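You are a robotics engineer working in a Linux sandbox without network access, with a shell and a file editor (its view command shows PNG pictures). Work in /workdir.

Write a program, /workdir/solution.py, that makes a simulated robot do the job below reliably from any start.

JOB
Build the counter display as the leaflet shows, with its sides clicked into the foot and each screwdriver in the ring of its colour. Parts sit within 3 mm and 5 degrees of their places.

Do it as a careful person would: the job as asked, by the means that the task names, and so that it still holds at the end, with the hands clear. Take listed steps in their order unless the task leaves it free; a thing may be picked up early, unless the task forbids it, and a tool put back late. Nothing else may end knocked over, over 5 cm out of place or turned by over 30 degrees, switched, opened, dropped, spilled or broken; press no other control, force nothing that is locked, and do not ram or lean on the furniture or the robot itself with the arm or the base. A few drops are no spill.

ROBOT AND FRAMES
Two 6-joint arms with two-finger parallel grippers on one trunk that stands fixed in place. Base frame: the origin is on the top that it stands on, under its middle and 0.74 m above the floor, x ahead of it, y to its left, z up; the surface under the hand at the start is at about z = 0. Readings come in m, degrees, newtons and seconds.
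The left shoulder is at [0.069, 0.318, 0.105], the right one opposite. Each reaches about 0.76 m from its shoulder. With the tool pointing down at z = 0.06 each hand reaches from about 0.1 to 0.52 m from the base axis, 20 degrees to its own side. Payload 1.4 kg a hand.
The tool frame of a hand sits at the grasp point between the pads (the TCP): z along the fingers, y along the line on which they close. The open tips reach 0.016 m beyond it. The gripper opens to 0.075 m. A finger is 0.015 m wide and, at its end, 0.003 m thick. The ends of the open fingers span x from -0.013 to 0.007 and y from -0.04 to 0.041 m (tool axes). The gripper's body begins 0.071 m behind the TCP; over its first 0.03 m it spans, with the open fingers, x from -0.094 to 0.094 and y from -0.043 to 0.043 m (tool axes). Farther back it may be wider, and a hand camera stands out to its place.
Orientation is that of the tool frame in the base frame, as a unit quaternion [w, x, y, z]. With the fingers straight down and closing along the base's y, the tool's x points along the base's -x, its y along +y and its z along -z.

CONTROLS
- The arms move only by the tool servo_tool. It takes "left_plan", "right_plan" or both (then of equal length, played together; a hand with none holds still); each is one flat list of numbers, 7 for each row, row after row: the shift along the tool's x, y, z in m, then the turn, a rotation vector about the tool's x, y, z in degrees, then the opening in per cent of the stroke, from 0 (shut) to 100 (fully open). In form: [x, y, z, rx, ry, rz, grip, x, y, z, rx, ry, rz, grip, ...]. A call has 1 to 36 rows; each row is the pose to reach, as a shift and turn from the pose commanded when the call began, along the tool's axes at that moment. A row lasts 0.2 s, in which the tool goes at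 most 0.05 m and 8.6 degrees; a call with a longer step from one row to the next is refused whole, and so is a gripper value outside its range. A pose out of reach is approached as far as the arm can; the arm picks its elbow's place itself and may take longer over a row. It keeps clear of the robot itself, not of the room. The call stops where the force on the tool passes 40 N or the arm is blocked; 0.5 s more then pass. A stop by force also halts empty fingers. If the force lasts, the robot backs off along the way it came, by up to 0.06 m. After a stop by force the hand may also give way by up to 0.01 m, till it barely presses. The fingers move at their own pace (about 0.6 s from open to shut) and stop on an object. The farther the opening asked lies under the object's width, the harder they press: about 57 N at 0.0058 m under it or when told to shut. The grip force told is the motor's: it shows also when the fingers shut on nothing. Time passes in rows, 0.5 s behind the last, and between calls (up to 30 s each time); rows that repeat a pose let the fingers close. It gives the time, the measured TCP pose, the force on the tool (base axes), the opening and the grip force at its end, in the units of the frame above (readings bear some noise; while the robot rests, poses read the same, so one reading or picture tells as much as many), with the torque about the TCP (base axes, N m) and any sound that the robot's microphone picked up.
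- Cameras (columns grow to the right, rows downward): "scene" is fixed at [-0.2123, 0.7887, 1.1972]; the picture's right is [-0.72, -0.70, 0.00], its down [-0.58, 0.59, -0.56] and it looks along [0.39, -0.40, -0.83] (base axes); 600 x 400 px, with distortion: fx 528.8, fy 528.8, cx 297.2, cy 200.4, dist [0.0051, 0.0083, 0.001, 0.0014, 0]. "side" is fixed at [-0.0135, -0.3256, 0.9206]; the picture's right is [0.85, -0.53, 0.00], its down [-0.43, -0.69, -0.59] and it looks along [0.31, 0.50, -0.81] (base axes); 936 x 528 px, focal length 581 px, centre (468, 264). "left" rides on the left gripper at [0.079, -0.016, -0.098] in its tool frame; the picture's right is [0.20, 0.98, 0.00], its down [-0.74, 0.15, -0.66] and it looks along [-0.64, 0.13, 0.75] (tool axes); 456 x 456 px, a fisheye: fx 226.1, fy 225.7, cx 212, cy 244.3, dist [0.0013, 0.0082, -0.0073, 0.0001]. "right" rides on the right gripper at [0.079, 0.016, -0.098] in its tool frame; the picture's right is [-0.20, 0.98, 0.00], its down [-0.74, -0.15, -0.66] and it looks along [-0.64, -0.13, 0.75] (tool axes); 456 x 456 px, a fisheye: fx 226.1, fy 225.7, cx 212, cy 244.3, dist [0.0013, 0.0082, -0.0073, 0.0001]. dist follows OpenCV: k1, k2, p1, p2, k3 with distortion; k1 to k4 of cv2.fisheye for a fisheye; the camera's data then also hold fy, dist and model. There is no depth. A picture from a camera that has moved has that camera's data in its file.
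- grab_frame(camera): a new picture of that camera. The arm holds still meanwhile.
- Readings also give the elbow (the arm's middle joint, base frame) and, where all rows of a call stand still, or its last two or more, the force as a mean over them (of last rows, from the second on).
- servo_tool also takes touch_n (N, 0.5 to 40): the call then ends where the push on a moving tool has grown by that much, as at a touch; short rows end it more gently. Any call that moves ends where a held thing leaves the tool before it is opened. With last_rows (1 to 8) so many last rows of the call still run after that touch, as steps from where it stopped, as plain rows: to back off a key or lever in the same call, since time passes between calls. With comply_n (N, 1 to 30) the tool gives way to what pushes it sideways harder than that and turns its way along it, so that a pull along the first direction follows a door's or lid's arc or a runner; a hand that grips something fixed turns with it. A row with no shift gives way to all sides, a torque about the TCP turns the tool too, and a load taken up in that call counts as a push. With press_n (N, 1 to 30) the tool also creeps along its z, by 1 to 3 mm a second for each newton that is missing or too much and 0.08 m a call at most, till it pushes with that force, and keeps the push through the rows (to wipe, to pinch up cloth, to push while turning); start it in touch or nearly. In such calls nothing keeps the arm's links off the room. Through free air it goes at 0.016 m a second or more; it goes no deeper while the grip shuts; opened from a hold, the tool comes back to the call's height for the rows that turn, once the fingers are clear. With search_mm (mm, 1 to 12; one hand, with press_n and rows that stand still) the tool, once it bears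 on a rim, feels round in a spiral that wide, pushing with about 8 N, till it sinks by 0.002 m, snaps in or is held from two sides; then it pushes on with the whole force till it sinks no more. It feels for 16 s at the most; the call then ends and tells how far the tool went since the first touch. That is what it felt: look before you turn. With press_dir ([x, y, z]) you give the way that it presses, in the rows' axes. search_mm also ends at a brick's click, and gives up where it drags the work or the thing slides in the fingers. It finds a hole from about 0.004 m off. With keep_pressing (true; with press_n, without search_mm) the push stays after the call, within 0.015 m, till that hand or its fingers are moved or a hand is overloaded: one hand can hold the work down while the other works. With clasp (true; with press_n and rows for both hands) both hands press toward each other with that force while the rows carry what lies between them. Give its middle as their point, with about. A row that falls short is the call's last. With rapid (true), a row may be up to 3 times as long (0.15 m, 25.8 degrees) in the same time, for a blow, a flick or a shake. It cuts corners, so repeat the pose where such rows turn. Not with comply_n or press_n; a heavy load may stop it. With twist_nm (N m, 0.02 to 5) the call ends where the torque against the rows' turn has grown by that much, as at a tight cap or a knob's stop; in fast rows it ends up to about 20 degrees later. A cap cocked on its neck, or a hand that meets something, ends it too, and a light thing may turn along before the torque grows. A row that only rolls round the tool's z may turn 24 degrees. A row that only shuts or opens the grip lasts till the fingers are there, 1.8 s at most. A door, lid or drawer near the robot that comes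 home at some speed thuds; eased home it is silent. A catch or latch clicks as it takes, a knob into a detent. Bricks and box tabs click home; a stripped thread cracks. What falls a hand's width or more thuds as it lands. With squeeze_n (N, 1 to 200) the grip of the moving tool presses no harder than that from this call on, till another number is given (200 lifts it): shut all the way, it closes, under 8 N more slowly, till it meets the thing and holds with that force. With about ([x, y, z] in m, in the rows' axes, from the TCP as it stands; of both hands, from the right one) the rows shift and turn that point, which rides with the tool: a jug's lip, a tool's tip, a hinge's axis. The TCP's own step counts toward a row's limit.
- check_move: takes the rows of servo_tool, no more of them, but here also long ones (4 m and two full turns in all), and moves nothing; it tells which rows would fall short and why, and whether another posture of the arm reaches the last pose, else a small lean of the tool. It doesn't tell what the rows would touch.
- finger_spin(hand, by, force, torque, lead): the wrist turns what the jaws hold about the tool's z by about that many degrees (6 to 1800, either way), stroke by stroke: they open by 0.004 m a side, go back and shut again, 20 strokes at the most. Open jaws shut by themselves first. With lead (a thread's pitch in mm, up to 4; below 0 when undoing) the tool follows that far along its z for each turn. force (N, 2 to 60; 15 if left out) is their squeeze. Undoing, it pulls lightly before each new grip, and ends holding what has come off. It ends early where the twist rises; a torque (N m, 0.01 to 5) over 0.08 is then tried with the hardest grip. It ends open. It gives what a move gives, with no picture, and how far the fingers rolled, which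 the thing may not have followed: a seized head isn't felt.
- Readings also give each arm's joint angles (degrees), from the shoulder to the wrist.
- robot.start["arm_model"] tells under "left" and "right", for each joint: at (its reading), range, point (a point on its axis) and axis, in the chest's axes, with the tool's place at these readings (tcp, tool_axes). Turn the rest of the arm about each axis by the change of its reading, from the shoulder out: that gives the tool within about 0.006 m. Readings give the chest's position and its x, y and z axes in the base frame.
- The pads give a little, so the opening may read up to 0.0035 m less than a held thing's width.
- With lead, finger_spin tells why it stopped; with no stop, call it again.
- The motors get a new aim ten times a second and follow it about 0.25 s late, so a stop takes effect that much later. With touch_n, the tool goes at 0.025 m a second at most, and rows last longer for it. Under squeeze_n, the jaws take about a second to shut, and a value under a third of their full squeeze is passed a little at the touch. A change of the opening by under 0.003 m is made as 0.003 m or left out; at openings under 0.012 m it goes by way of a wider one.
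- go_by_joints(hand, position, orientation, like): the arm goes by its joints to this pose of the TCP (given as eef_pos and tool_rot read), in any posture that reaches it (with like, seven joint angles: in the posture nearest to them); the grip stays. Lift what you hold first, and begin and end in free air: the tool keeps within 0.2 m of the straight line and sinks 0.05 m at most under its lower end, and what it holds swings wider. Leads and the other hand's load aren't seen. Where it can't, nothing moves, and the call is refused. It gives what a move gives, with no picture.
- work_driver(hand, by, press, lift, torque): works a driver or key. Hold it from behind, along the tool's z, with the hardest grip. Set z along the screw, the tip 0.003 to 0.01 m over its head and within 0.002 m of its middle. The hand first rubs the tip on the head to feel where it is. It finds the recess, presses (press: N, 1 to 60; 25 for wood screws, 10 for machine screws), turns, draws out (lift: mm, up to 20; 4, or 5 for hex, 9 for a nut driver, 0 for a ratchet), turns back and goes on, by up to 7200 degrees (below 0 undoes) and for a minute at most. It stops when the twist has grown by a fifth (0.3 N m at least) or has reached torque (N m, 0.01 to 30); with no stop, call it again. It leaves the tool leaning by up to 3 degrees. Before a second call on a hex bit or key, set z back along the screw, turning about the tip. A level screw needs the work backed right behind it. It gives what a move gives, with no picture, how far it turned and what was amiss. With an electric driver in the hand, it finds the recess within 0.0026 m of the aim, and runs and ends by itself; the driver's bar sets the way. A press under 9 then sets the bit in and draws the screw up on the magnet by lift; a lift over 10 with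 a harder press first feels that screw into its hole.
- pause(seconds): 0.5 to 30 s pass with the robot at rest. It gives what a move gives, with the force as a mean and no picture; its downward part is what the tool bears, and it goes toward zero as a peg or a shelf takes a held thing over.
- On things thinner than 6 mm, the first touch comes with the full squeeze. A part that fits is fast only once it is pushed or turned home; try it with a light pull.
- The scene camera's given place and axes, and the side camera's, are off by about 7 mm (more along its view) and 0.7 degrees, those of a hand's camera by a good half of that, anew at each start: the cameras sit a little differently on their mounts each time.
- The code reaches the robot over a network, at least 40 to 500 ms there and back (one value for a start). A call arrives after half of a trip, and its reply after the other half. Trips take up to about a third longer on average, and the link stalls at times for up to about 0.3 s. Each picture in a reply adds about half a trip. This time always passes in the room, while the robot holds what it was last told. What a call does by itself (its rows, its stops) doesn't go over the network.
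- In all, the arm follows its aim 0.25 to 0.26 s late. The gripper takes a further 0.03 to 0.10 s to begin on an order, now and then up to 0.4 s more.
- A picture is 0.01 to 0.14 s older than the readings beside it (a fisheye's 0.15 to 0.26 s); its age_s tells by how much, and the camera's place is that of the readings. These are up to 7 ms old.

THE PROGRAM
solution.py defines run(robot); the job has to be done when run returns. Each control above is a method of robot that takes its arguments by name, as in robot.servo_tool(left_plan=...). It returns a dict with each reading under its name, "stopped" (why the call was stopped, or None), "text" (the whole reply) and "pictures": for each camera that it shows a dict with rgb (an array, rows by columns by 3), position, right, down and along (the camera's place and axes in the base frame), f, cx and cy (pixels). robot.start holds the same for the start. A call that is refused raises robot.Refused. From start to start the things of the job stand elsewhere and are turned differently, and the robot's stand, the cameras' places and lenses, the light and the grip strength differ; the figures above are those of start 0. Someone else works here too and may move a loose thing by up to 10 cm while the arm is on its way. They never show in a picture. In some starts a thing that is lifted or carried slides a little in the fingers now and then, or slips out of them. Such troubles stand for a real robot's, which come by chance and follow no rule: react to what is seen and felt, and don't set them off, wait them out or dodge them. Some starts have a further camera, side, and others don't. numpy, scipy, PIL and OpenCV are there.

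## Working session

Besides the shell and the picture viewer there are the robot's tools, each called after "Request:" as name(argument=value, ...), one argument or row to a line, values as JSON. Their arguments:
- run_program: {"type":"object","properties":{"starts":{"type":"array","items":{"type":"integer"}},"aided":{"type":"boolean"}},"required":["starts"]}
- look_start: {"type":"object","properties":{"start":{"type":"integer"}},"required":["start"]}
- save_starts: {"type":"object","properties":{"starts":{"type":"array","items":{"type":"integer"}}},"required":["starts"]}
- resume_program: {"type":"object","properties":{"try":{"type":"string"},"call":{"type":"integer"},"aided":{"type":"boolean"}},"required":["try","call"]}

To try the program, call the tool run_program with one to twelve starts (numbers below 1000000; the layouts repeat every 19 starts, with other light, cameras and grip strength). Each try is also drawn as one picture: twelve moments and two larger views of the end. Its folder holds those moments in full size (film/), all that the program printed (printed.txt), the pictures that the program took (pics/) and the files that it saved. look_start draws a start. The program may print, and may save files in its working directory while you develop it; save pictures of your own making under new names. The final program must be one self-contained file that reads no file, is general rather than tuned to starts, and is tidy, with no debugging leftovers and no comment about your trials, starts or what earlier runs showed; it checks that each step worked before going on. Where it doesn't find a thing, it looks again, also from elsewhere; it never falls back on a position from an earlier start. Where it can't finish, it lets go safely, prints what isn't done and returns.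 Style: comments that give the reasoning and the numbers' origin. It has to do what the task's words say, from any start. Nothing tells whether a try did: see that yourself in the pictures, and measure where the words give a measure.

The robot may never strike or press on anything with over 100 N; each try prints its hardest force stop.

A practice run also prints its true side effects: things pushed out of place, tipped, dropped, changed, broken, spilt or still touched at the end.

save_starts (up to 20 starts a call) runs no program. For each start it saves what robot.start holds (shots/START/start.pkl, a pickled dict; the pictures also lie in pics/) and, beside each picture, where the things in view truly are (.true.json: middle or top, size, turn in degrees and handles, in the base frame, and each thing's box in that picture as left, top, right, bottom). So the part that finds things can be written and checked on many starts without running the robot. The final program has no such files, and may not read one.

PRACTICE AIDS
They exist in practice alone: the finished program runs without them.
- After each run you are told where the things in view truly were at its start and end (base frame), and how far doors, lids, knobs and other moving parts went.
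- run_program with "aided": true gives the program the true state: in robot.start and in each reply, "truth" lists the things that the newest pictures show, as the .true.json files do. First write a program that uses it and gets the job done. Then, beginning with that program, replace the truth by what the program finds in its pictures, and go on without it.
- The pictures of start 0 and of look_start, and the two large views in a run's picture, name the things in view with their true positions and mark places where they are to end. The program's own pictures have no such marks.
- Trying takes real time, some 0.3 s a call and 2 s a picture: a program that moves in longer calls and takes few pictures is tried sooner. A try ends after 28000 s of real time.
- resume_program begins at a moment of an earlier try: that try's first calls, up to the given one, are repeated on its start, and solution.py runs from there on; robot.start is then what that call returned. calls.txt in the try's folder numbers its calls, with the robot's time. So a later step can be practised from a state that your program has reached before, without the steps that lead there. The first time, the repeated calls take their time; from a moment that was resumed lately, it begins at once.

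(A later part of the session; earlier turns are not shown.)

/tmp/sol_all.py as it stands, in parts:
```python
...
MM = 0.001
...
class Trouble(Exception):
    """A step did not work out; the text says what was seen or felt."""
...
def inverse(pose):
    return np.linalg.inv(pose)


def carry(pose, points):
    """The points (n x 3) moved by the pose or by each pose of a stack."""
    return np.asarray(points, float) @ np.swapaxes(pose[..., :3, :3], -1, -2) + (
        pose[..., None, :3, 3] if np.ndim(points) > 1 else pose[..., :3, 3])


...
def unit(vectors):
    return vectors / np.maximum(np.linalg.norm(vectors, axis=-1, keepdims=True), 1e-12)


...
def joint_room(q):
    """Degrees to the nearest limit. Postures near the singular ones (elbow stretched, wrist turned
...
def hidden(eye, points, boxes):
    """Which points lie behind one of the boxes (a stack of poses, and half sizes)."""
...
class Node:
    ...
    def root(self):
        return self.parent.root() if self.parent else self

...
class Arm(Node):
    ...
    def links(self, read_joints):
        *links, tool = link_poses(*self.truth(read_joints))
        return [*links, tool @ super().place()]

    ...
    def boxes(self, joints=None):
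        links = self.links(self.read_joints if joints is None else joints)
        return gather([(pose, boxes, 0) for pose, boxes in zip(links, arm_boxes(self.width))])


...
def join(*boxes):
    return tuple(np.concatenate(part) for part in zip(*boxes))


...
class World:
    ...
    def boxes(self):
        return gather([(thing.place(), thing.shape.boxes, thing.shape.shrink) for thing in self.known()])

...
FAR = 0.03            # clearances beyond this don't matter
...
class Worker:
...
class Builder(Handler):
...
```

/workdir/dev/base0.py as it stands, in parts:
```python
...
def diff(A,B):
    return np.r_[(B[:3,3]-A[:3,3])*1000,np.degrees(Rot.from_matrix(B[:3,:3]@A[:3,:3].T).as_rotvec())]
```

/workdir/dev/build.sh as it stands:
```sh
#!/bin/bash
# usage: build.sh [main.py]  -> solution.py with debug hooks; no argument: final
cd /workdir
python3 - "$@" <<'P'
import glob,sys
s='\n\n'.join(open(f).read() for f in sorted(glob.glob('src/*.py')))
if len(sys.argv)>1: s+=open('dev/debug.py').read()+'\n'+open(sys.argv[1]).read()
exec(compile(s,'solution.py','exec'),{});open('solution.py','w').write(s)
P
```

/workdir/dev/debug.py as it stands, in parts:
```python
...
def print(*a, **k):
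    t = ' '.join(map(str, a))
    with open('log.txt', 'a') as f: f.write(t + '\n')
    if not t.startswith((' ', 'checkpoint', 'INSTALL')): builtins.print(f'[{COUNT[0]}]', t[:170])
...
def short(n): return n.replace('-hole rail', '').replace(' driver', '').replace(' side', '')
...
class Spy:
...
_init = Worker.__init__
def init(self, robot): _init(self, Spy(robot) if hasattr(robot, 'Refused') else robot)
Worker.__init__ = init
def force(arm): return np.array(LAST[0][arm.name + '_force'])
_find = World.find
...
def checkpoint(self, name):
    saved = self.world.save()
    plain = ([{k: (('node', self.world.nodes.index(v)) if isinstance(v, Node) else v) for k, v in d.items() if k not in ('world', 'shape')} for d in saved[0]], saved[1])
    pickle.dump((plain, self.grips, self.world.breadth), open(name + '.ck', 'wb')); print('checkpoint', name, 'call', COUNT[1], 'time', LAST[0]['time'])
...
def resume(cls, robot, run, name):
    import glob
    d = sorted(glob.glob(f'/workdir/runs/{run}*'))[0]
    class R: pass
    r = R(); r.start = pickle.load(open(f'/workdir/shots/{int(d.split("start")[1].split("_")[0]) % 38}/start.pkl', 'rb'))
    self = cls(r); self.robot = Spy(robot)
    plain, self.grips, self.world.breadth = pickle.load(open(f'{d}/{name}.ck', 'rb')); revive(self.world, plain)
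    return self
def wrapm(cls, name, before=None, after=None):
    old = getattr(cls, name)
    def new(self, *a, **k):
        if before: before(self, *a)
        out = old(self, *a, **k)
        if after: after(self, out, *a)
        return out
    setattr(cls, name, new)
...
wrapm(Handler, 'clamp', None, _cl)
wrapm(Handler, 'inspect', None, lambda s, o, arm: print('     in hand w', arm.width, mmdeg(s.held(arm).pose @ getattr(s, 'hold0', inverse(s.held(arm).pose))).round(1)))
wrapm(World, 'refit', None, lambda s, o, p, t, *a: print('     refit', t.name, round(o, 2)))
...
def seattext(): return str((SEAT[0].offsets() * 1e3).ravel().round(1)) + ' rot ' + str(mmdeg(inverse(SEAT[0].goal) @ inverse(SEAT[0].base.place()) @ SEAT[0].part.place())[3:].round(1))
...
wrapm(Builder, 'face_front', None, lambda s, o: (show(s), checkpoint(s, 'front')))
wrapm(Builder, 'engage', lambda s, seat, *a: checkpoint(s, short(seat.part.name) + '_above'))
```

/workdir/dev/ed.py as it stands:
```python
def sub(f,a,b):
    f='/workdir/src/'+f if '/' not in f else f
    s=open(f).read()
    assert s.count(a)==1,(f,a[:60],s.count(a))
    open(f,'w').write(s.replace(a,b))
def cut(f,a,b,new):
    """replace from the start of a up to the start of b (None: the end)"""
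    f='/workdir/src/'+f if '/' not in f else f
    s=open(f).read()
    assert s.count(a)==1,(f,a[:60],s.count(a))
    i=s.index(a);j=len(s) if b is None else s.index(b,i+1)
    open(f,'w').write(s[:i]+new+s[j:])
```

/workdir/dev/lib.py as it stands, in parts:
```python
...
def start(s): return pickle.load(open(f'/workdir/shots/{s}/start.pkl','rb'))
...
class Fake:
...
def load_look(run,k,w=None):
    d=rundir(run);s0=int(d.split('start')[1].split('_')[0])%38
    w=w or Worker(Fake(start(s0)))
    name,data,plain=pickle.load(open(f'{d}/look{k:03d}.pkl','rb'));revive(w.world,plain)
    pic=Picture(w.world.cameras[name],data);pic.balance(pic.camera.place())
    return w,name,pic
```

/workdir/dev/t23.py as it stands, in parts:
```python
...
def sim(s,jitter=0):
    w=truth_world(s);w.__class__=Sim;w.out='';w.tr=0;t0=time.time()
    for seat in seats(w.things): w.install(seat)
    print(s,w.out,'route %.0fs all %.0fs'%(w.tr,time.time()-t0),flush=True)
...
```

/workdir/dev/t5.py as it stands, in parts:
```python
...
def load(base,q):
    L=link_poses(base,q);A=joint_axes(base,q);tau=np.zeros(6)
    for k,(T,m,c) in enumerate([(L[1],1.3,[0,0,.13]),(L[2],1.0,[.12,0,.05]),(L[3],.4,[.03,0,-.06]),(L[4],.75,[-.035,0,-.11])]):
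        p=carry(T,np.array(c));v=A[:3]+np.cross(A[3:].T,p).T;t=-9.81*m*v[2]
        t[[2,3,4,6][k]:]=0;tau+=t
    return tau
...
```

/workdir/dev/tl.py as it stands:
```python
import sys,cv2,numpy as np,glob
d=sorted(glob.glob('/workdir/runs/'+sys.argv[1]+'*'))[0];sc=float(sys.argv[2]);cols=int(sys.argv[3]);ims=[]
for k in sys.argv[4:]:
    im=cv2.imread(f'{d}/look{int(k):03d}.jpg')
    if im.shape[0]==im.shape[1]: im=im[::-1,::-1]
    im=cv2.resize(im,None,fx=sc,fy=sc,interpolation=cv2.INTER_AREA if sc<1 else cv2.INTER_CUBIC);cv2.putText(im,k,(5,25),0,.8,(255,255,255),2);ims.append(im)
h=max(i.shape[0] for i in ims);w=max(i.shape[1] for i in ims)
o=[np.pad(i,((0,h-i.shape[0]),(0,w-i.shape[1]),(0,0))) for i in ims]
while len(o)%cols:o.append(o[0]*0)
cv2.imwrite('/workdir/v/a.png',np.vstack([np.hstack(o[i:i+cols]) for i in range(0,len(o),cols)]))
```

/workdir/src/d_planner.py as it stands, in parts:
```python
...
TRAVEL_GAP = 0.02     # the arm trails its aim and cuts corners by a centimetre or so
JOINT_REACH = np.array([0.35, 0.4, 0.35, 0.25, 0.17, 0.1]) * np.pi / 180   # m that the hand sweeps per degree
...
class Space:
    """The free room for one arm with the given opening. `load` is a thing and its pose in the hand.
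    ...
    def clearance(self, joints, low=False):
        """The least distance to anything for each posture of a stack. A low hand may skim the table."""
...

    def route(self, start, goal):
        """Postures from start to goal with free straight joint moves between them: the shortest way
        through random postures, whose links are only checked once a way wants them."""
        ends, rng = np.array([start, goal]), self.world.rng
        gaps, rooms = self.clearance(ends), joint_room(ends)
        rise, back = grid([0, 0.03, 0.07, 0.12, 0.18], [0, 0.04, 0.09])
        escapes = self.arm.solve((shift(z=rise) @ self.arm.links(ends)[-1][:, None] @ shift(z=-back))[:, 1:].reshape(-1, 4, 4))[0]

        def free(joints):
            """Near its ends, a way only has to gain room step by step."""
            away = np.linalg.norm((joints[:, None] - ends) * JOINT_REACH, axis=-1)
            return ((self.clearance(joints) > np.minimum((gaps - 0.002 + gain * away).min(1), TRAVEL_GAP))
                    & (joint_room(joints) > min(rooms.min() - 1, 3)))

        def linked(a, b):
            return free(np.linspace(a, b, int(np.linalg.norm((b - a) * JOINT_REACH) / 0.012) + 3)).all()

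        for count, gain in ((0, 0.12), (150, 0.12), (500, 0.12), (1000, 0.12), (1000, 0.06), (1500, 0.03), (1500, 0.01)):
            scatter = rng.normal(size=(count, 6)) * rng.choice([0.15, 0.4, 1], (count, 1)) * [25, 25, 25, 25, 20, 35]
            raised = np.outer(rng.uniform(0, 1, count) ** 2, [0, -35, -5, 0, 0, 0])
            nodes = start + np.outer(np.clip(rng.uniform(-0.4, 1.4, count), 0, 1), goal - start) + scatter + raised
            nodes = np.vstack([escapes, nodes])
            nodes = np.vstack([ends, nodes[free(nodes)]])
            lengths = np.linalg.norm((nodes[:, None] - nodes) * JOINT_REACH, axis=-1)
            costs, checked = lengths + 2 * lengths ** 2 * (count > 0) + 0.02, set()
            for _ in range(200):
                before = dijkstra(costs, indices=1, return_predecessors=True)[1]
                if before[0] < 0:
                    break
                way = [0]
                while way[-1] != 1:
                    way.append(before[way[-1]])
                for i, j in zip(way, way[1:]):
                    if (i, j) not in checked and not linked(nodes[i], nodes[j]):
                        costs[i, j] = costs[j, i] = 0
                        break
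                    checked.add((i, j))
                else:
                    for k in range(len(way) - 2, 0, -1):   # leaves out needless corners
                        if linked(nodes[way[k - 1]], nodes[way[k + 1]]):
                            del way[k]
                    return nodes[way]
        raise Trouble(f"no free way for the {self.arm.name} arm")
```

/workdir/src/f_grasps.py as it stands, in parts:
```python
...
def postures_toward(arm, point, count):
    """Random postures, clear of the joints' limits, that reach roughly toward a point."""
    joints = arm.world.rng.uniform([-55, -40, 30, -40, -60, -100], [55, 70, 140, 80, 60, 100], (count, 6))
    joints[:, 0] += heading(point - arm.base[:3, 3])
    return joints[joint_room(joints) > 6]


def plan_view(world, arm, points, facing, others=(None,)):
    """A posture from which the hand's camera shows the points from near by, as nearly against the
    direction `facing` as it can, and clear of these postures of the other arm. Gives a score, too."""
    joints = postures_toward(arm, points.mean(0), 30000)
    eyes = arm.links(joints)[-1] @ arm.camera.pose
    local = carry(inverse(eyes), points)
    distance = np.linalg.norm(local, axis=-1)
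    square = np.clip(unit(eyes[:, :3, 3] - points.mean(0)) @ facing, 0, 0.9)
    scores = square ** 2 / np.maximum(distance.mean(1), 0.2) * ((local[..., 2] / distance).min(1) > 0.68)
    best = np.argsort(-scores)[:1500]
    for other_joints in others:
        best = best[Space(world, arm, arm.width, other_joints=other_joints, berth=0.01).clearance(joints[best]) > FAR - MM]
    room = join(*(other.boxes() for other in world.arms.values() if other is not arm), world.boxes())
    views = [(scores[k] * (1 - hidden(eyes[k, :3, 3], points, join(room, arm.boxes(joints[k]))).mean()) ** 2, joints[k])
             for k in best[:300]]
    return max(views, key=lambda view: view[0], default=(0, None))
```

```bash
cd /workdir/dev && python3 - <<'P'
from ed import *
cut('d_planner.py','    def route(self, start, goal):',None,'''    def route(self, start, goal):
        """Postures from start to goal with free straight joint moves between them. Two trees of
        such moves grow from the ends till they meet; then the way is pulled taut."""
        ends, rng = np.array([start, goal]), self.world.rng
        gaps, room, gain = self.clearance(ends), min(joint_room(ends).min() - 1, 3), 0.12

        def length(steps):
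            return np.linalg.norm(steps * JOINT_REACH, axis=-1)

        def advance(a, b):
            """The postures from a toward b, as far as they are free, and whether that is all the way.
            Near its ends, a way only has to gain room step by step."""
            line = np.linspace(a, b, int(length(b - a) / 0.012) + 2)[1:]
            wanted = np.minimum((gaps - 0.002 + gain * length(line[:, None] - ends)).min(1), TRAVEL_GAP)
            free = np.logical_and.accumulate((self.clearance(line) > wanted) & (joint_room(line) > room))
            return line[free], free[-1]

        def grow(tree, target):
            """Each tree holds its postures, and for each the way to it from the root."""
            nodes, ways = tree
            near = length(np.array(nodes) - target).argmin()
            line, reached = advance(nodes[near], target)
            for node in line[::-1][::5][::-1]:
                nodes.append(node)
                ways.append([*ways[near], node])
            return reached

        trees = [([end], [[end]]) for end in ends]
        for k in range(4000):
            gain = 0.12 if k < 1000 else 0.04
            own, other = trees[k % 2], trees[1 - k % 2]
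            if k:
                about = own[0][rng.integers(len(own[0]))] if rng.uniform() < 0.5 else start + rng.uniform() * (goal - start)
                grow(own, about + rng.normal(size=6) * rng.choice([0.3, 1, 1.6]) * [20, 20, 20, 25, 25, 35])
            if grow(other, own[0][-1]):
                way = trees[0][1][-1] + trees[1][1][-1][-2::-1]
                break
        else:
            raise Trouble(f"no free way for the {self.arm.name} arm")
        for _ in range(100 * (len(way) > 2)):
            i, j = np.sort(rng.choice(len(way) - 1, 2, replace=False)) if len(way) > 2 else (0, 0)
            a, b = (way[n] + rng.choice([out, rng.uniform()]) * (way[n + 1] - way[n]) for n, out in ((i, 0), (j, 1)))
            shorter = [*way[:i + 1], a, b, *way[j + 1:]]
            shorter = [shorter[0], *(q for p, q in zip(shorter, shorter[1:]) if length(q - p) > 1e-9)]
            # Each corner costs a stop, which is worth about 50 mm of way.
            if (length(np.diff(shorter, axis=0)) + 0.05).sum() < (length(np.diff(way, axis=0)) + 0.05).sum() and advance(a, b)[1]:
                way = shorter
        return way
''')
P
cat > t24.py <<'P'
from t23 import *
np.set_printoptions(precision=1,suppress=True)
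_r=Space.route
def route(s,a,b):
    t0=time.time()
    try:
        way=_r(s,a,b);L=np.linalg.norm(np.diff(way,axis=0)*JOINT_REACH,axis=1).sum();L0=np.linalg.norm((b-a)*JOINT_REACH)
        assert np.allclose(way[0],a) and np.allclose(way[-1],b)
        if time.time()-t0>2.5 or L>1.8*L0+.1: print('    way',len(way),'len %.2f/%.2f t %.1f'%(L,L0,time.time()-t0))
        return way
    except Trouble:
        e=np.array([a,b]);print('  FAILED',a,b,'gaps',s.clearance(e)*1e3,'room',joint_room(e),'tools',(s.arm.links(e)[-1][:,:3,3]*1e3).ravel(),time.time()-t0)
        raise
Space.route=route
for s in map(int,sys.argv[1:]): sim(s)
P
(OMP_NUM_THREADS=1 python3 t24.py 0 2 4 12 > /tmp/o1 2>&1 & OMP_NUM_THREADS=1 python3 t24.py 10 17 18 15 > /tmp/o2 2>&1; wait); cat /tmp/o1 /tmp/o2 | sed 's/([0-9][^)]*)//g' | cut -c1-220
```

```text
    way 6 len 1.01/0.42 t 4.2
    way 4 len 1.19/0.92 t 7.1
0  fir:l1.0 sec:r1.0 thr:l1.0 two:l0.4 sig:r>l>r1.0 yel:l0.8 blu:l0.7 red:l0.8 ora:l1.0 gre:l1.0 route 7s all 52s
2  fir:l1.0 sec:l1.0 thr:l0.7 two:l1.0 sig:l>r1.0 yel:l0.7 blu:l0.4 red:l0.8 ora:l_l0.9 gre:l_l1.0 route 2s all 40s
4  fir:l1.0 sec:l1.0 thr:l0.9 two:l1.0 sig:l>r1.0 yel:l0.9 blu:l0.9 red:l0.8 ora:l_l1.0 gre:l0.3 route 2s all 37s
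    way 5 len 0.99/0.86 t 3.2
    way 5 len 1.08/0.67 t 5.2
    way 6 len 1.03/0.79 t 2.5
    way 4 len 0.59/0.43 t 3.0
    way 6 len 1.34/0.99 t 4.2
12  fir:l1.0 sec:l1.0 thr:l1.0 two:l1.0 sig:l>r1.0 yel:l~0.9 blu:l0.5 red:l~0.8 ora:l0.9 gre:l0.9 route 5s all 47s
    way 5 len 0.96/0.65 t 3.6
    way 8 len 1.02/0.79 t 12.0
    way 5 len 0.95/0.74 t 3.5
    way 6 len 1.03/0.82 t 4.7
    way 6 len 0.83/0.71 t 12.6
    way 4 len 1.09/0.94 t 3.2
    way 9 len 1.44/0.68 t 16.5
10  fir:l1.0 sec:r1.0 thr:l0.4 two:l1.0 sig:r0.3 yel:l0.6 blu:l0.6 red:l~0.8 ora:l0.3 gre:l1.0 route 17s all 90s
    way 5 len 0.68/0.34 t 5.3
    way 5 len 0.96/0.73 t 4.2
    way 5 len 0.93/0.65 t 5.3
17  fir:l1.0 sec:r1.0 thr:l1.0 two:l_l1.0 sig:r>l>r1.0 yel:l~0.8 blu:l0.6 red:l~1.0 ora:l1.0 gre:l1.0 route 5s all 48s
    way 7 len 0.48/0.17 t 1.1
    way 5 len 0.53/0.50 t 3.3
    way 6 len 0.94/0.70 t 6.0
18  fir:r1.0 sec:r1.0 thr:l1.0 two:r_r1.0 sig:r>l1.0 yel:r0.8 blu:l0.8 red:l~1.0 ora:l~_l1.0 gre:l0.8 route 6s all 45s
    way 7 len 1.15/0.84 t 3.0
    way 4 len 0.71/0.47 t 3.3
    way 5 len 1.27/0.82 t 6.5
15  fir:l1.0 sec:l1.0 thr:l0.6 two:l1.0 sig:l>r1.0 yel:l1.0 blu:l0.8 red:l0.6 ora:l_r1.0 gre:l0.7 route 6s all 46s
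```

```bash
cd /workdir/dev && python3 - <<'P'
from ed import *
cut('f_grasps.py','def plan_view(world',None,'''def plan_view(world, arm, points, facing, others=(None,)):
    """A posture from which the hand's camera shows the points from near by, as nearly against the
    direction `facing` as it can, and clear of these postures of the other arm. Gives a score, too."""
    spaces = [Space(world, arm, arm.width, other_joints=joints, berth=0.01) for joints in others]
    room = join(*(other.boxes() for other in world.arms.values() if other is not arm), world.boxes())
    joints, views = postures_toward(arm, points.mean(0), 20000), [(0, arm.read_joints)]
    for scatter in (8, 4, 0):
        eyes = arm.links(joints)[-1] @ arm.camera.pose
        local = carry(inverse(eyes), points)
        distance = np.linalg.norm(local, axis=-1)
        square = np.clip(unit(eyes[:, :3, 3] - points.mean(0)) @ facing, 0, 0.9)
        scores = square ** 2 / np.maximum(distance.mean(1), 0.2) * ((local[..., 2] / distance).min(1) > 0.68)
        best = np.argsort(-scores * (joint_room(joints) > 6))[:800]
        for space in spaces:
            best = best[space.clearance(joints[best]) > FAR - MM]
        views += [(scores[k] * (1 - hidden(eyes[k, :3, 3], points, join(room, arm.boxes(joints[k]))).mean()) ** 2, joints[k])
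                  for k in best[:120]]
        views.sort(key=lambda view: -view[0])
        joints = np.repeat([view[1] for view in views[:10]], 200, 0)
        joints = joints + scatter * world.rng.normal(size=joints.shape)
    return views[0]
''')
P
(OMP_NUM_THREADS=1 python3 t23.py 0 1 > /tmp/o1 2>&1 & OMP_NUM_THREADS=1 python3 t23.py 9 3 > /tmp/o2 2>&1; wait); cat /tmp/o1 /tmp/o2 | cut -c1-320
```

```text
0  fir:l1.0(25,a19,e21) sec:r1.0(28,a10,e27) thr:l1.0(27,a30,e26) two:l0.4(22,a23,e11) sig:r>l>r1.0(22,a16,e27) yel:l0.8(24,a3,e23) blu:l0.7(28,a2,e27) red:l0.8(21,a6,e30) ora:l1.0(21,a6,e26) gre:l1.0(23,a3,e15) route 4s all 45s
1  fir:l1.0(25,a12,e21) sec:l1.0(28,a10,e31) thr:l1.0(32,a44,e3) two:l1.0(31,a48,e22) sig:l>r1.0(21,a1,e11) yel:l~0.6(23,a12,e44) blu:l0.6(26,a6,e32) red:l0.7(30,a4,e23) ora:l_l1.0(20,a2,e18) gre:l1.0(23,a11,e26) route 2s all 34s
9  fir:r1.0(26,a12,e22) sec:r1.0(27,a13,e26) thr:l1.0(25,a32,e26) two:r1.0(31,a42,e26) sig:r>l1.0(25,a27,e26) yel:r1.0(29,a0,e36) blu:l0.6(28,a25,e33) red:l1.0(26,a9,e24) ora:r_r1.0(23,a13,e23) gre:l1.0(22,a15,e17) route 6s all 49s
3  fir:l1.0(25,a15,e23) sec:r1.0(28,a16,e28) thr:l0.9(25,a20,e16) two:l1.0(28,a47,e12) sig:r1.0(21,a11,e28) yel:l0.4(26,a2,e22) blu:l0.8(23,a7,e38) red:l0.7(24,a1,e46) ora:l1.0(21,a5,e23) gre:l1.0(23,a0,e18) route 3s all 35s
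```

```bash
cd /workdir/dev && python3 - <<'P'
from ed import *
f='/workdir/dev/debug.py'
sub(f,'''def init(self, robot): _init(self, Spy(robot) if hasattr(robot, 'Refused') else robot)''','''def init(self, robot):
    if hasattr(robot, 'Refused'): pickle.dump(dict(robot.start), open('start.pkl', 'wb'))
    _init(self, Spy(robot) if hasattr(robot, 'Refused') else robot)''')
sub(f,'''    d = sorted(glob.glob(f'/workdir/runs/{run}*'))[0]''','''    d = sorted(glob.glob(f'/workdir/runs/{run}*'), key=len)[0]''')
sub(f,'''open(f'/workdir/shots/{int(d.split("start")[1].split("_")[0]) % 38}/start.pkl', 'rb')''','''open(f'{d}/start.pkl', 'rb')''')
sub(f,'''self = cls(r); self.robot = Spy(robot)''','''self = cls(r); self.robot = Spy(robot); pickle.dump(r.start, open('start.pkl', 'wb'))''')
f='/workdir/dev/x0.py'
sub(f,'''lambda s, o, arm: print('     in hand w\'''','''lambda s, o, arm, *a: print('     in hand w\'''')
sub(f,'''wrapm(Builder, 'engage', lambda s, seat, *a: checkpoint(s, short(seat.part.name) + '_above'))''','''wrapm(Builder, 'post', None, lambda s, o, seat: checkpoint(s, short(seat.part.name) + '_above'))
wrapm(Builder, 'sight_in', None, lambda s, o, seat: print('     seen', seattext()))
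wrapm(Builder, 'confirm', None, lambda s, o, seat: print('     confirm', seattext()))
wrapm(Builder, 'press', lambda s, *a: print(' PRESS'))
wrapm(World, 'find_near', None, lambda s, o, p, t, *a: o and t.name == 'foot' and print('FOOT MOVED'))''')
f='/workdir/dev/lib.py'
sub(f,'''    w=w or Worker(Fake(start(s0)))''','''    w=w or Builder(Fake(pickle.load(open(d+'/start.pkl','rb')) if os.path.exists(d+'/start.pkl') else start(s0)))''')
P
sed -i "s#d=sorted(glob.glob('/workdir/runs/'+sys.argv\[1\]+'\*'))\[0\]#d=sorted(glob.glob('/workdir/runs/'+sys.argv[1]+'*'),key=len)[0]#" tl.py
cd .. && dev/build.sh dev/x0.py
```

```text
Traceback (most recent call last):
  File "<stdin>", line 10, in <module>
  File "/workdir/dev/ed.py", line 4, in sub
    assert s.count(a)==1,(f,a[:60],s.count(a))
           ^^^^^^^^^^^^^
AssertionError: ('/workdir/dev/x0.py', "lambda s, o, arm: print('     in hand w'", 0)
```

Request:
run_program(
  starts=[0,1,9],
)

```text
start 0: the program crashed; ended at 130 s after 51 calls; force stops 0; side effects: cd side0 is still touched; picture: runs/019_start0/film.png
truly, at the start (base frame, m): display foot middle [0.331, 0.159, 0.013], turned -79.0 degrees; display sign middle [0.37, -0.194, 0.06], turned 11.0 degrees; green stubby screwdriver middle [0.22, 0.363, 0.013], turned -1.0 degrees; orange stubby screwdriver middle [0.157, 0.452, 0.013], turned 7.0 degrees; two-hole rail middle [0.151, 0.21, 0.007], turned 96.0 degrees; red screwdriver middle [0.366, 0.425, 0.013], turned 92.0 degrees; blue screwdriver middle [0.466, 0.491, 0.013], turned 89.0 degrees; yellow screwdriver middle [0.4, 0.356, 0.013], turned 95.0 degrees; three-hole rail middle [0.489, 0.133, 0.007], turned -88.0 degrees; stepped display side middle [0.304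, -0.064, 0.101], turned -79.0 degrees; stepped display side middle [0.318, -0.133, 0.101], turned -79.0 degrees; yellow bit holder carton middle [0.245, 0.71, 0.008], turned 5.0 degrees; clear model cover middle [0.425, -0.37, 0.012], turned -90.0 degrees; yellow selector cam middle [0.265, -0.273, 0.029], turned -20.0 degrees; toothed ratchet wheel middle [0.275, -0.36, 0.025], turned -90.0 degrees; slotted panel rest middle [0.357, -0.125, 0.013], turned -79.0 degrees
truly, at the end (base frame, m): display foot middle [0.331, 0.159, 0.013], turned -79.0 degrees; display sign middle [0.37, -0.194, 0.06], turned 11.0 degrees; green stubby screwdriver middle [0.22, 0.363, 0.013], turned -1.0 degrees; orange stubby screwdriver middle [0.157, 0.452, 0.013], turned 7.0 degrees; two-hole rail middle [0.151, 0.21, 0.007], turned 96.0 degrees; red screwdriver middle [0.366, 0.425, 0.013], turned 92.0 degrees; blue screwdriver middle [0.466, 0.491, 0.013], turned 89.0 degrees; yellow screwdriver middle [0.4, 0.356, 0.013], turned 95.0 degrees; three-hole rail middle [0.489, 0.133, 0.007], turned -88.0 degrees; stepped display side middle [0.309, 0.266, 0.136], turned -79.0 degrees; stepped display side middle [0.318, -0.133, 0.101], turned -79.0 degrees; display leaflet middle [0.624, 0.165, 0.133], turned -90.0 degrees; slotted panel rest middle [0.357, -0.125, 0.013], turned -79.0 degrees
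truly, parts that move: brown mailer right inner wall turns from 90 (shut) to 0 (open) degrees: -0 at the start, -0 to -0 on the way, -0 at the end
Traceback (most recent call last):
  File "solution.py", line 2071, in run
    Builder(robot).build()
    ~~~~~~~~~~~~~~~~~~~~^^
  File "solution.py", line 2064, in build
    self.insist(self.install, seat)
    ~~~~~~~~~~~^^^^^^^^^^^^^^^^^^^^
  File "solution.py", line 2053, in insist
    return step(*arguments)
  File "solution.py", line 2161, in new
    out = old(self, *a, **k)
  File "solution.py", line 2028, in install
    self.sight_in(seat)
    ~~~~~~~~~~~~~^^^^^^
  File "solution.py", line 1941, in sight_in
    if max(borne_out(sights, root) for sights in self.inspect(arm, self.other(arm))) < 0.5:
                                                 ~~~~~~~~~~~~^^^^^^^^^^^^^^^^^^^^^^
  File "solution.py", line 2162, in new
    if after: after(self, out, *a)
              ~~~~~^^^^^^^^^^^^^^^
TypeError: <lambda>() takes 3 positional arguments but 4 were given

start 1: the program crashed; ended at 138 s after 52 calls; force stops 0; side effects: cd side0 is still touched; picture: runs/019_start1/film.png
truly, at the start (base frame, m): display foot middle [0.326, 0.371, 0.013], turned -96.0 degrees; display sign middle [0.284, 0.012, 0.06], turned -7.0 degrees; green stubby screwdriver middle [0.209, 0.505, 0.013], turned 6.0 degrees; orange stubby screwdriver middle [0.229, 0.685, 0.013], turned 0.0 degrees; two-hole rail middle [0.132, 0.547, 0.007], turned 87.0 degrees; red screwdriver middle [0.369, 0.609, 0.013], turned 92.0 degrees; blue screwdriver middle [0.395, 0.694, 0.013], turned 90.0 degrees; yellow screwdriver middle [0.378, 0.544, 0.013], turned 91.0 degrees; three-hole rail middle [0.458, 0.354, 0.007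], turned 91.0 degrees; stepped display side middle [0.261, 0.156, 0.101], turned -97.0 degrees; stepped display side middle [0.253, 0.086, 0.101], turned -97.0 degrees; clear model cover middle [0.425, -0.17, 0.012], turned -90.0 degrees; wide bronze bush middle [0.27, -0.25, 0.005], turned -90.0 degrees; ratchet model base middle [0.325, -0.42, 0.037], turned -90.0 degrees; toothed ratchet wheel middle [0.275, -0.16, 0.025], turned -90.0 degrees; display leaflet middle [0.612, 0.378, 0.133], turned -90.0 degrees
truly, at the end (base frame, m): display foot middle [0.326, 0.371, 0.013], turned -96.0 degrees; display sign middle [0.284, 0.012, 0.06], turned -7.0 degrees; green stubby screwdriver middle [0.209, 0.505, 0.013], turned 6.0 degrees; orange stubby screwdriver middle [0.229, 0.685, 0.013], turned 0.0 degrees; two-hole rail middle [0.132, 0.547, 0.007], turned 87.0 degrees; red screwdriver middle [0.369, 0.609, 0.013], turned 92.0 degrees; blue screwdriver middle [0.395, 0.694, 0.013], turned 90.0 degrees; yellow screwdriver middle [0.378, 0.544, 0.013], turned 91.0 degrees; three-hole rail middle [0.458, 0.354, 0.007], turned 91.0 degrees; stepped display side middle [0.339, 0.477, 0.14], turned -96.0 degrees; stepped display side middle [0.253, 0.086, 0.101], turned -97.0 degrees; display leaflet middle [0.612, 0.378, 0.133], turned -90.0 degrees; slotted panel rest middle [0.293, 0.081, 0.013], turned -97.0 degrees; yellow selector cam middle [0.265, -0.073, 0.029], turned -20.0 degrees
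Traceback (most recent call last):
  File "solution.py", line 2071, in run
    Builder(robot).build()
    ~~~~~~~~~~~~~~~~~~~~^^
  File "solution.py", line 2064, in build
    self.insist(self.install, seat)
    ~~~~~~~~~~~^^^^^^^^^^^^^^^^^^^^
  File "solution.py", line 2053, in insist
    return step(*arguments)
  File "solution.py", line 2161, in new
    out = old(self, *a, **k)
  File "solution.py", line 2028, in install
    self.sight_in(seat)
    ~~~~~~~~~~~~~^^^^^^
  File "solution.py", line 1941, in sight_in
    if max(borne_out(sights, root) for sights in self.inspect(arm, self.other(arm))) < 0.5:
                                                 ~~~~~~~~~~~~^^^^^^^^^^^^^^^^^^^^^^
  File "solution.py", line 2162, in new
    if after: after(self, out, *a)
              ~~~~~^^^^^^^^^^^^^^^
TypeError: <lambda>() takes 3 positional arguments but 4 were given

start 9: the program crashed; ended at 204 s after 72 calls; force stops 0; side effects: cd side0 is still touched; picture: runs/019_start9/film.png
truly, at the start (base frame, m): display foot middle [0.309, -0.05, 0.013], turned -82.0 degrees; display sign middle [0.335, -0.399, 0.06], turned 3.0 degrees; green stubby screwdriver middle [0.236, 0.167, 0.013], turned -5.0 degrees; orange stubby screwdriver middle [0.157, 0.2, 0.013], turned 30.0 degrees; two-hole rail middle [0.131, -0.006, 0.007], turned -73.0 degrees; red screwdriver middle [0.396, 0.214, 0.013], turned 85.0 degrees; blue screwdriver middle [0.391, 0.29, 0.013], turned 98.0 degrees; yellow screwdriver middle [0.401, 0.143, 0.013], turned 90.0 degrees; three-hole rail middle [0.452, -0.04, 0.007], turned -89.0 degrees; stepped display side middle [0.288, -0.261, 0.101], turned -87.0 degrees; stepped display side middle [0.292, -0.331, 0.101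], turned -87.0 degrees; slotted panel rest middle [0.332, -0.329, 0.013], turned -87.0 degrees; yellow selector cam middle [0.265, -0.473, 0.029], turned -20.0 degrees; green grease tin middle [0.395, 0.52, 0.008], turned -90.0 degrees; yellow bit holder carton middle [0.245, 0.51, 0.008], turned 5.0 degrees; clear model cover middle [0.425, -0.57, 0.012], turned -90.0 degrees
truly, at the end (base frame, m): display foot middle [0.309, -0.05, 0.013], turned -82.0 degrees; display sign middle [0.335, -0.399, 0.06], turned 3.0 degrees; green stubby screwdriver middle [0.236, 0.167, 0.013], turned -5.0 degrees; orange stubby screwdriver middle [0.157, 0.2, 0.013], turned 30.0 degrees; two-hole rail middle [0.131, -0.006, 0.007], turned -73.0 degrees; red screwdriver middle [0.396, 0.214, 0.013], turned 85.0 degrees; blue screwdriver middle [0.391, 0.29, 0.013], turned 98.0 degrees; yellow screwdriver middle [0.401, 0.143, 0.013], turned 90.0 degrees; three-hole rail middle [0.452, -0.04, 0.007], turned -89.0 degrees; stepped display side middle [0.295, 0.057, 0.139], turned -82.0 degrees; stepped display side middle [0.292, -0.331, 0.101], turned -87.0 degrees; display leaflet middle [0.618, -0.055, 0.133], turned -90.0 degrees; yellow bit holder carton middle [0.245, 0.51, 0.008], turned 5.0 degrees; green grease tin middle [0.395, 0.52, 0.008], turned -90.0 degrees; slotted panel rest middle [0.332, -0.329, 0.013], turned -87.0 degrees
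truly, parts that move: brown mailer right inner wall turns from 90 (shut) to 0 (open) degrees: -0 at the start, -0 to -0 on the way, -0 at the end; brown mailer right wall top turns from 90 (shut) to 0 (open) degrees: -0 at the start, -0 to -0 on the way, -0 at the end; brown mailer right front ear turns from 90 (shut) to 0 (open) degrees: -0 at the start, -0 to -0 on the way, -0 at the end; brown mailer right outer wall turns from 90 (shut) to 0 (open) degrees: -0 at the start, -0 to -0 on the way, -0 at the end
Traceback (most recent call last):
  File "solution.py", line 2071, in run
    Builder(robot).build()
    ~~~~~~~~~~~~~~~~~~~~^^
  File "solution.py", line 2064, in build
    self.insist(self.install, seat)
    ~~~~~~~~~~~^^^^^^^^^^^^^^^^^^^^
  File "solution.py", line 2053, in insist
    return step(*arguments)
  File "solution.py", line 2161, in new
    out = old(self, *a, **k)
  File "solution.py", line 2028, in install
    self.sight_in(seat)
    ~~~~~~~~~~~~~^^^^^^
  File "solution.py", line 1941, in sight_in
    if max(borne_out(sights, root) for sights in self.inspect(arm, self.other(arm))) < 0.5:
                                                 ~~~~~~~~~~~~^^^^^^^^^^^^^^^^^^^^^^
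  File "solution.py", line 2162, in new
    if after: after(self, out, *a)
              ~~~~~^^^^^^^^^^^^^^^
TypeError: <lambda>() takes 3 positional arguments but 4 were given
```

```bash
cd /workdir/dev && wc -l x0.py && python3 - <<'P'
from ed import *
f='/workdir/dev/debug.py'
sub(f,'''lambda s, o, arm: print('     in hand w\'''','''lambda s, o, arm, *a: print('     in hand w\'''')
sub(f,'''wrapm(Builder, 'engage', lambda s, seat, *a: checkpoint(s, short(seat.part.name) + '_above'))''','''wrapm(Builder, 'post', None, lambda s, o, seat: checkpoint(s, short(seat.part.name) + '_above'))
wrapm(Builder, 'sight_in', None, lambda s, o, seat: print('     seen', seattext()))
wrapm(Builder, 'confirm', None, lambda s, o, seat: print('     confirm', seattext()))
wrapm(Builder, 'press', lambda s, *a: print(' PRESS'))
wrapm(World, 'find_near', None, lambda s, o, p, t, *a: o and t.name == 'foot' and print('FOOT MOVED'))''')
f='/workdir/dev/lib.py'
sub(f,'''    w=w or Worker(Fake(start(s0)))''','''    w=w or Builder(Fake(pickle.load(open(d+'/start.pkl','rb')) if os.path.exists(d+'/start.pkl') else start(s0)))''')
P
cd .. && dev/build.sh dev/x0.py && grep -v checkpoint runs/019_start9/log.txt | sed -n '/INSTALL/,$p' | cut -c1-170
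```

```text
1 x0.py
INSTALL first side t 161.1 call 53
 PICK first side right at [ 3.  0. 88.] z [ 0.5   0.   -0.87] x [-0.87  0.   -0.5 ]
  look 21 right c56 t168 [ 1.7 -0.6  0.5 -0.2 -0.1 -0.1] foot:0.81/156 rest:0.99/84 leaflet:0.84/45 sign:0.64/110 first:0.89/125 second:0.84/136 three:0.91/144 yellow:0.8
  look 22 right c59 t173 [-0.5 -0.2  0.7 -0.1  0.   0.1] foot:0.80/160 rest:1.00/64 leaflet:0.91/36 sign:0.57/51 first:0.90/144 second:0.82/155 three:0.92/154 yellow:0.84
  look 23 right c61 t177 [ 0.7  0.1 -0.1  0.   0.1 -0. ] foot:0.83/153 rest:0.98/35 leaflet:0.93/48 sign:0.55/33 first:0.94/126 second:0.90/155 three:0.91/162 yellow:0.80
   clamp w 0.0085 [ 0.5  0.  -0.7  0.  -0.   0. ]
  look 24 right c67 t186 [ 0.1 -0.4  0.2 -0.   0.   0. ] foot:0.81/151 rest:1.00/41 leaflet:0.90/38 sign:0.54/47 first:0.93/94 second:0.84/187 three:0.92/160 yellow:0.84/
     in hand w 0.0085 [ 0.9  0.1 -1.3 -0.4 -0.7 -0. ]
  look 25 right c71 t203 [ 0.1 -1.  -0.7 -0.2 -0.  -0.2] foot:0.89/170 rest:1.00/23 leaflet:0.97/40 first:0.97/92 three:0.91/150 yellow:0.93/58 blue:0.80/56 red:0.87/61 g
  look 26 left c72 t203 [-0.3 -0.7  1.  -0.2  0.2 -0.5] foot:0.86/120 rest:0.99/9 leaflet:0.64/58 sign:0.90/12 first:0.90/144 second:0.98/15 three:0.85/120 two:0.96/70 ye
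```

```bash
cd /workdir; ls; wc -l src/* solution.py; cat dev/build.sh; cat dev/debug.py; ls runs | tail -8
```

```text
dev
pics
runs
shots
solution.py
src
start0
v
   179 src/a_geometry.py
   271 src/b_shapes.py
   636 src/c_vision.py
   131 src/d_planner.py
   182 src/e_robot.py
   249 src/f_grasps.py
   185 src/g_handling.py
   226 src/h_job.py
  2187 solution.py
  4246 total
#!/bin/bash
# usage: build.sh [main.py]  -> solution.py with debug hooks; no argument: final
cd /workdir
python3 - "$@" <<'P'
import glob,sys
s='\n\n'.join(open(f).read() for f in sorted(glob.glob('src/*.py')))
if len(sys.argv)>1: s+=open('dev/debug.py').read()+'\n'+open(sys.argv[1]).read()
exec(compile(s,'solution.py','exec'),{});open('solution.py','w').write(s)
P


# ---- development only ----
import pickle, time, sys
np.set_printoptions(precision=2, suppress=True, linewidth=200)
import builtins
def print(*a, **k):
    t = ' '.join(map(str, a))
    with open('log.txt', 'a') as f: f.write(t + '\n')
    if not t.startswith((' ', 'checkpoint', 'INSTALL')): builtins.print(f'[{COUNT[0]}]', t[:170])
def mmdeg(T): return to_step(T) * [1e3, 1e3, 1e3, 57.3, 57.3, 57.3]
def draw(picture, sights, scale=2, gamma=.8):
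    im = (255 * (picture.data['rgb'] / 255.) ** gamma).astype('uint8')[..., ::-1]
    im = cv2.resize(im, None, fx=scale, fy=scale, interpolation=cv2.INTER_CUBIC)
    eye = picture.camera.place()
    for s in sights:
        px, _ = s.project(eye)
        ok = (np.abs(((s.found - px) * s.normals).sum(1)) < 1.2) & (s.clear > .2)
        for p, o in zip(px, ok):
            q = ((p + .5) * scale - 1).round().astype(int)
            if 0 <= q[0] < im.shape[1] - 1 and 0 <= q[1] < im.shape[0] - 1: im[q[1]:q[1] + 2, q[0]:q[0] + 2] = (0, 255, 0) if o else (0, 0, 255)
    return im
def short(n): return n.replace('-hole rail', '').replace(' driver', '').replace(' side', '')
_look, _snap, _play = Worker.look, Worker.snap, Worker.play
COUNT = [0, 0]
def snap(self, name):
    COUNT[1] += 1
    return _snap(self, name)
def look(self, name, picture=None):
    picture = picture or self.snap(name)
    before = picture.camera.place(); saved = self.world.save()
    out = _look(self, name, picture)
    COUNT[0] += 1
    print(f'  look {COUNT[0]} {name} c{COUNT[1]} t{LAST[0]["time"]:.0f}', mmdeg(inverse(before) @ picture.camera.place()).round(1),
          ' '.join(f'{short(t.name)}:{s.support:.2f}/{s.worth.sum():.0f}' for t, s in out[1].items()), flush=True)
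    if SAVE:
        cv2.imwrite(f'look{COUNT[0]:03d}.jpg', draw(picture, out[1].values()), [cv2.IMWRITE_JPEG_QUALITY, 88])
        plain = ([{k: (('node', self.world.nodes.index(v)) if isinstance(v, Node) else v) for k, v in d.items() if k not in ('world', 'shape')} for d in saved[0]], saved[1].astype('float32'))
        pickle.dump((name, picture.data, plain), open(f'look{COUNT[0]:03d}.pkl', 'wb'))
    return out
LAST = [{'time': 0}]
class Spy:
    def __init__(s, robot): s.robot, s.start, s.Refused = robot, robot.start, robot.Refused
    def grab_frame(s, **k): return s.robot.grab_frame(**k)
    def servo_tool(s, **k):
        COUNT[1] += 1
        r = LAST[0] = s.robot.servo_tool(**k); h = list(k)[0][:-5]
        if r['stopped'] or r.get('heard'): print('   call', COUNT[1], r['stopped'], r.get('heard'), 'F', r[h + '_force'], 'w', r[h + '_width'])
        return r
_init = Worker.__init__
def init(self, robot):
    if hasattr(robot, 'Refused'): pickle.dump(dict(robot.start), open('start.pkl', 'wb'))
    _init(self, Spy(robot) if hasattr(robot, 'Refused') else robot)
Worker.__init__ = init
def force(arm): return np.array(LAST[0][arm.name + '_force'])
_find = World.find
def find(self, picture, thing, low, high, mark=0):
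    out = _find(self, picture, thing, low, high, mark)
    if out > mark: print('     found', short(thing.name), round(out, 2), (thing.place()[:3, 3] * 1e3).round())
    return out
World.find = find
Worker.look, Worker.snap = look, snap
SAVE = True
def show(self):
    for t in self.things.values():
        if t.pose is None: print('  ', t.name, 'MISSING'); continue
        p = t.place(); J = adjoint(inverse(p)) @ t.slope(); sd = np.sqrt(np.diag(J @ self.world.cover @ J.T)) * [1e3, 1e3, 1e3, 57, 57, 57]
        print('  ', short(t.name), (p[:3, 3] * 1e3).round(0), round(float(heading(-p[:3, 2] if t.name in DRIVERS else p[:3, 0]))), sd.round(1))
    for a in self.arms.values(): print('  ', a.name, np.degrees(a.errors[:12]), a.errors[12:] * [1e3, 1e3, 1e3, 57, 57, 57], mmdeg(inverse(a.told_mount) @ a.camera.pose))
def checkpoint(self, name):
    saved = self.world.save()
    plain = ([{k: (('node', self.world.nodes.index(v)) if isinstance(v, Node) else v) for k, v in d.items() if k not in ('world', 'shape')} for d in saved[0]], saved[1])
    pickle.dump((plain, self.grips, self.world.breadth), open(name + '.ck', 'wb')); print('checkpoint', name, 'call', COUNT[1], 'time', LAST[0]['time'])
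def revive(world, plain):
    world.restore(([{k: (world.nodes[v[1]] if isinstance(v, tuple) and v[0] == 'node' else v) for k, v in d.items()} for d in plain[0]], plain[1].astype(float)))
def resume(cls, robot, run, name):
    import glob
    d = sorted(glob.glob(f'/workdir/runs/{run}*'), key=len)[0]
    class R: pass
    r = R(); r.start = pickle.load(open(f'{d}/start.pkl', 'rb'))
    self = cls(r); self.robot = Spy(robot); pickle.dump(r.start, open('start.pkl', 'wb'))
    plain, self.grips, self.world.breadth = pickle.load(open(f'{d}/{name}.ck', 'rb')); revive(self.world, plain)
    return self
def wrapm(cls, name, before=None, after=None):
    old = getattr(cls, name)
    def new(self, *a, **k):
        if before: before(self, *a)
        out = old(self, *a, **k)
        if after: after(self, out, *a)
        return out
    setattr(cls, name, new)
def holdtext(h): return f'at {(h[:3,3]*1e3).round(0)} z {h[:3,2]} x {h[:3,0]}'
wrapm(Planner, 'pick', None, lambda s, o: print(' PICK', s.thing.name, o[0].name, holdtext(o[1])))
wrapm(Planner, 'meeting', None, lambda s, o, *a: print(' MEET', o[0].round(), holdtext(o[1])))
wrapm(Handler, 'lay_down', lambda s, t, sp, h: print(' LAY', t.name, sp[:3, 3]))
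wrapm(Handler, 'search', lambda s, t: print(' SEARCH', t.name))
def _cl(s, o, arm, t, hold): s.hold0 = hold; print('   clamp w', arm.width, mmdeg(t.pose @ hold).round(1))
wrapm(Handler, 'clamp', None, _cl)
wrapm(Handler, 'inspect', None, lambda s, o, arm, *a: print('     in hand w', arm.width, mmdeg(s.held(arm).pose @ getattr(s, 'hold0', inverse(s.held(arm).pose))).round(1)))
wrapm(World, 'refit', None, lambda s, o, p, t, *a: print('     refit', t.name, round(o, 2)))
SEAT = [None]
def seattext(): return str((SEAT[0].offsets() * 1e3).ravel().round(1)) + ' rot ' + str(mmdeg(inverse(SEAT[0].goal) @ inverse(SEAT[0].base.place()) @ SEAT[0].part.place())[3:].round(1))
def _in(s, seat): SEAT[0] = seat; print('INSTALL', seat.part.name, 't', LAST[0]['time'], 'call', COUNT[1])
def _done(s, o, seat): print(' DONE', seat.part.name, seattext()); checkpoint(s, short(seat.part.name))
wrapm(Builder, 'install', _in, _done)
wrapm(Worker, 'bear', None, lambda s, o, arm, tool, *f: SEAT[0] and print('     bear', f, seattext(), 'F', force(arm)))
wrapm(Builder, 'face_front', None, lambda s, o: (show(s), checkpoint(s, 'front')))
wrapm(Builder, 'post', None, lambda s, o, seat: checkpoint(s, short(seat.part.name) + '_above'))
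wrapm(Builder, 'sight_in', None, lambda s, o, seat: print('     seen', seattext()))
wrapm(Builder, 'confirm', None, lambda s, o, seat: print('     confirm', seattext()))
wrapm(Builder, 'press', lambda s, *a: print(' PRESS'))
wrapm(World, 'find_near', None, lambda s, o, p, t, *a: o and t.name == 'foot' and print('FOOT MOVED'))
017_start3
018_start0
018_start1
018_start18
018_start9
019_start0
019_start1
019_start9
```

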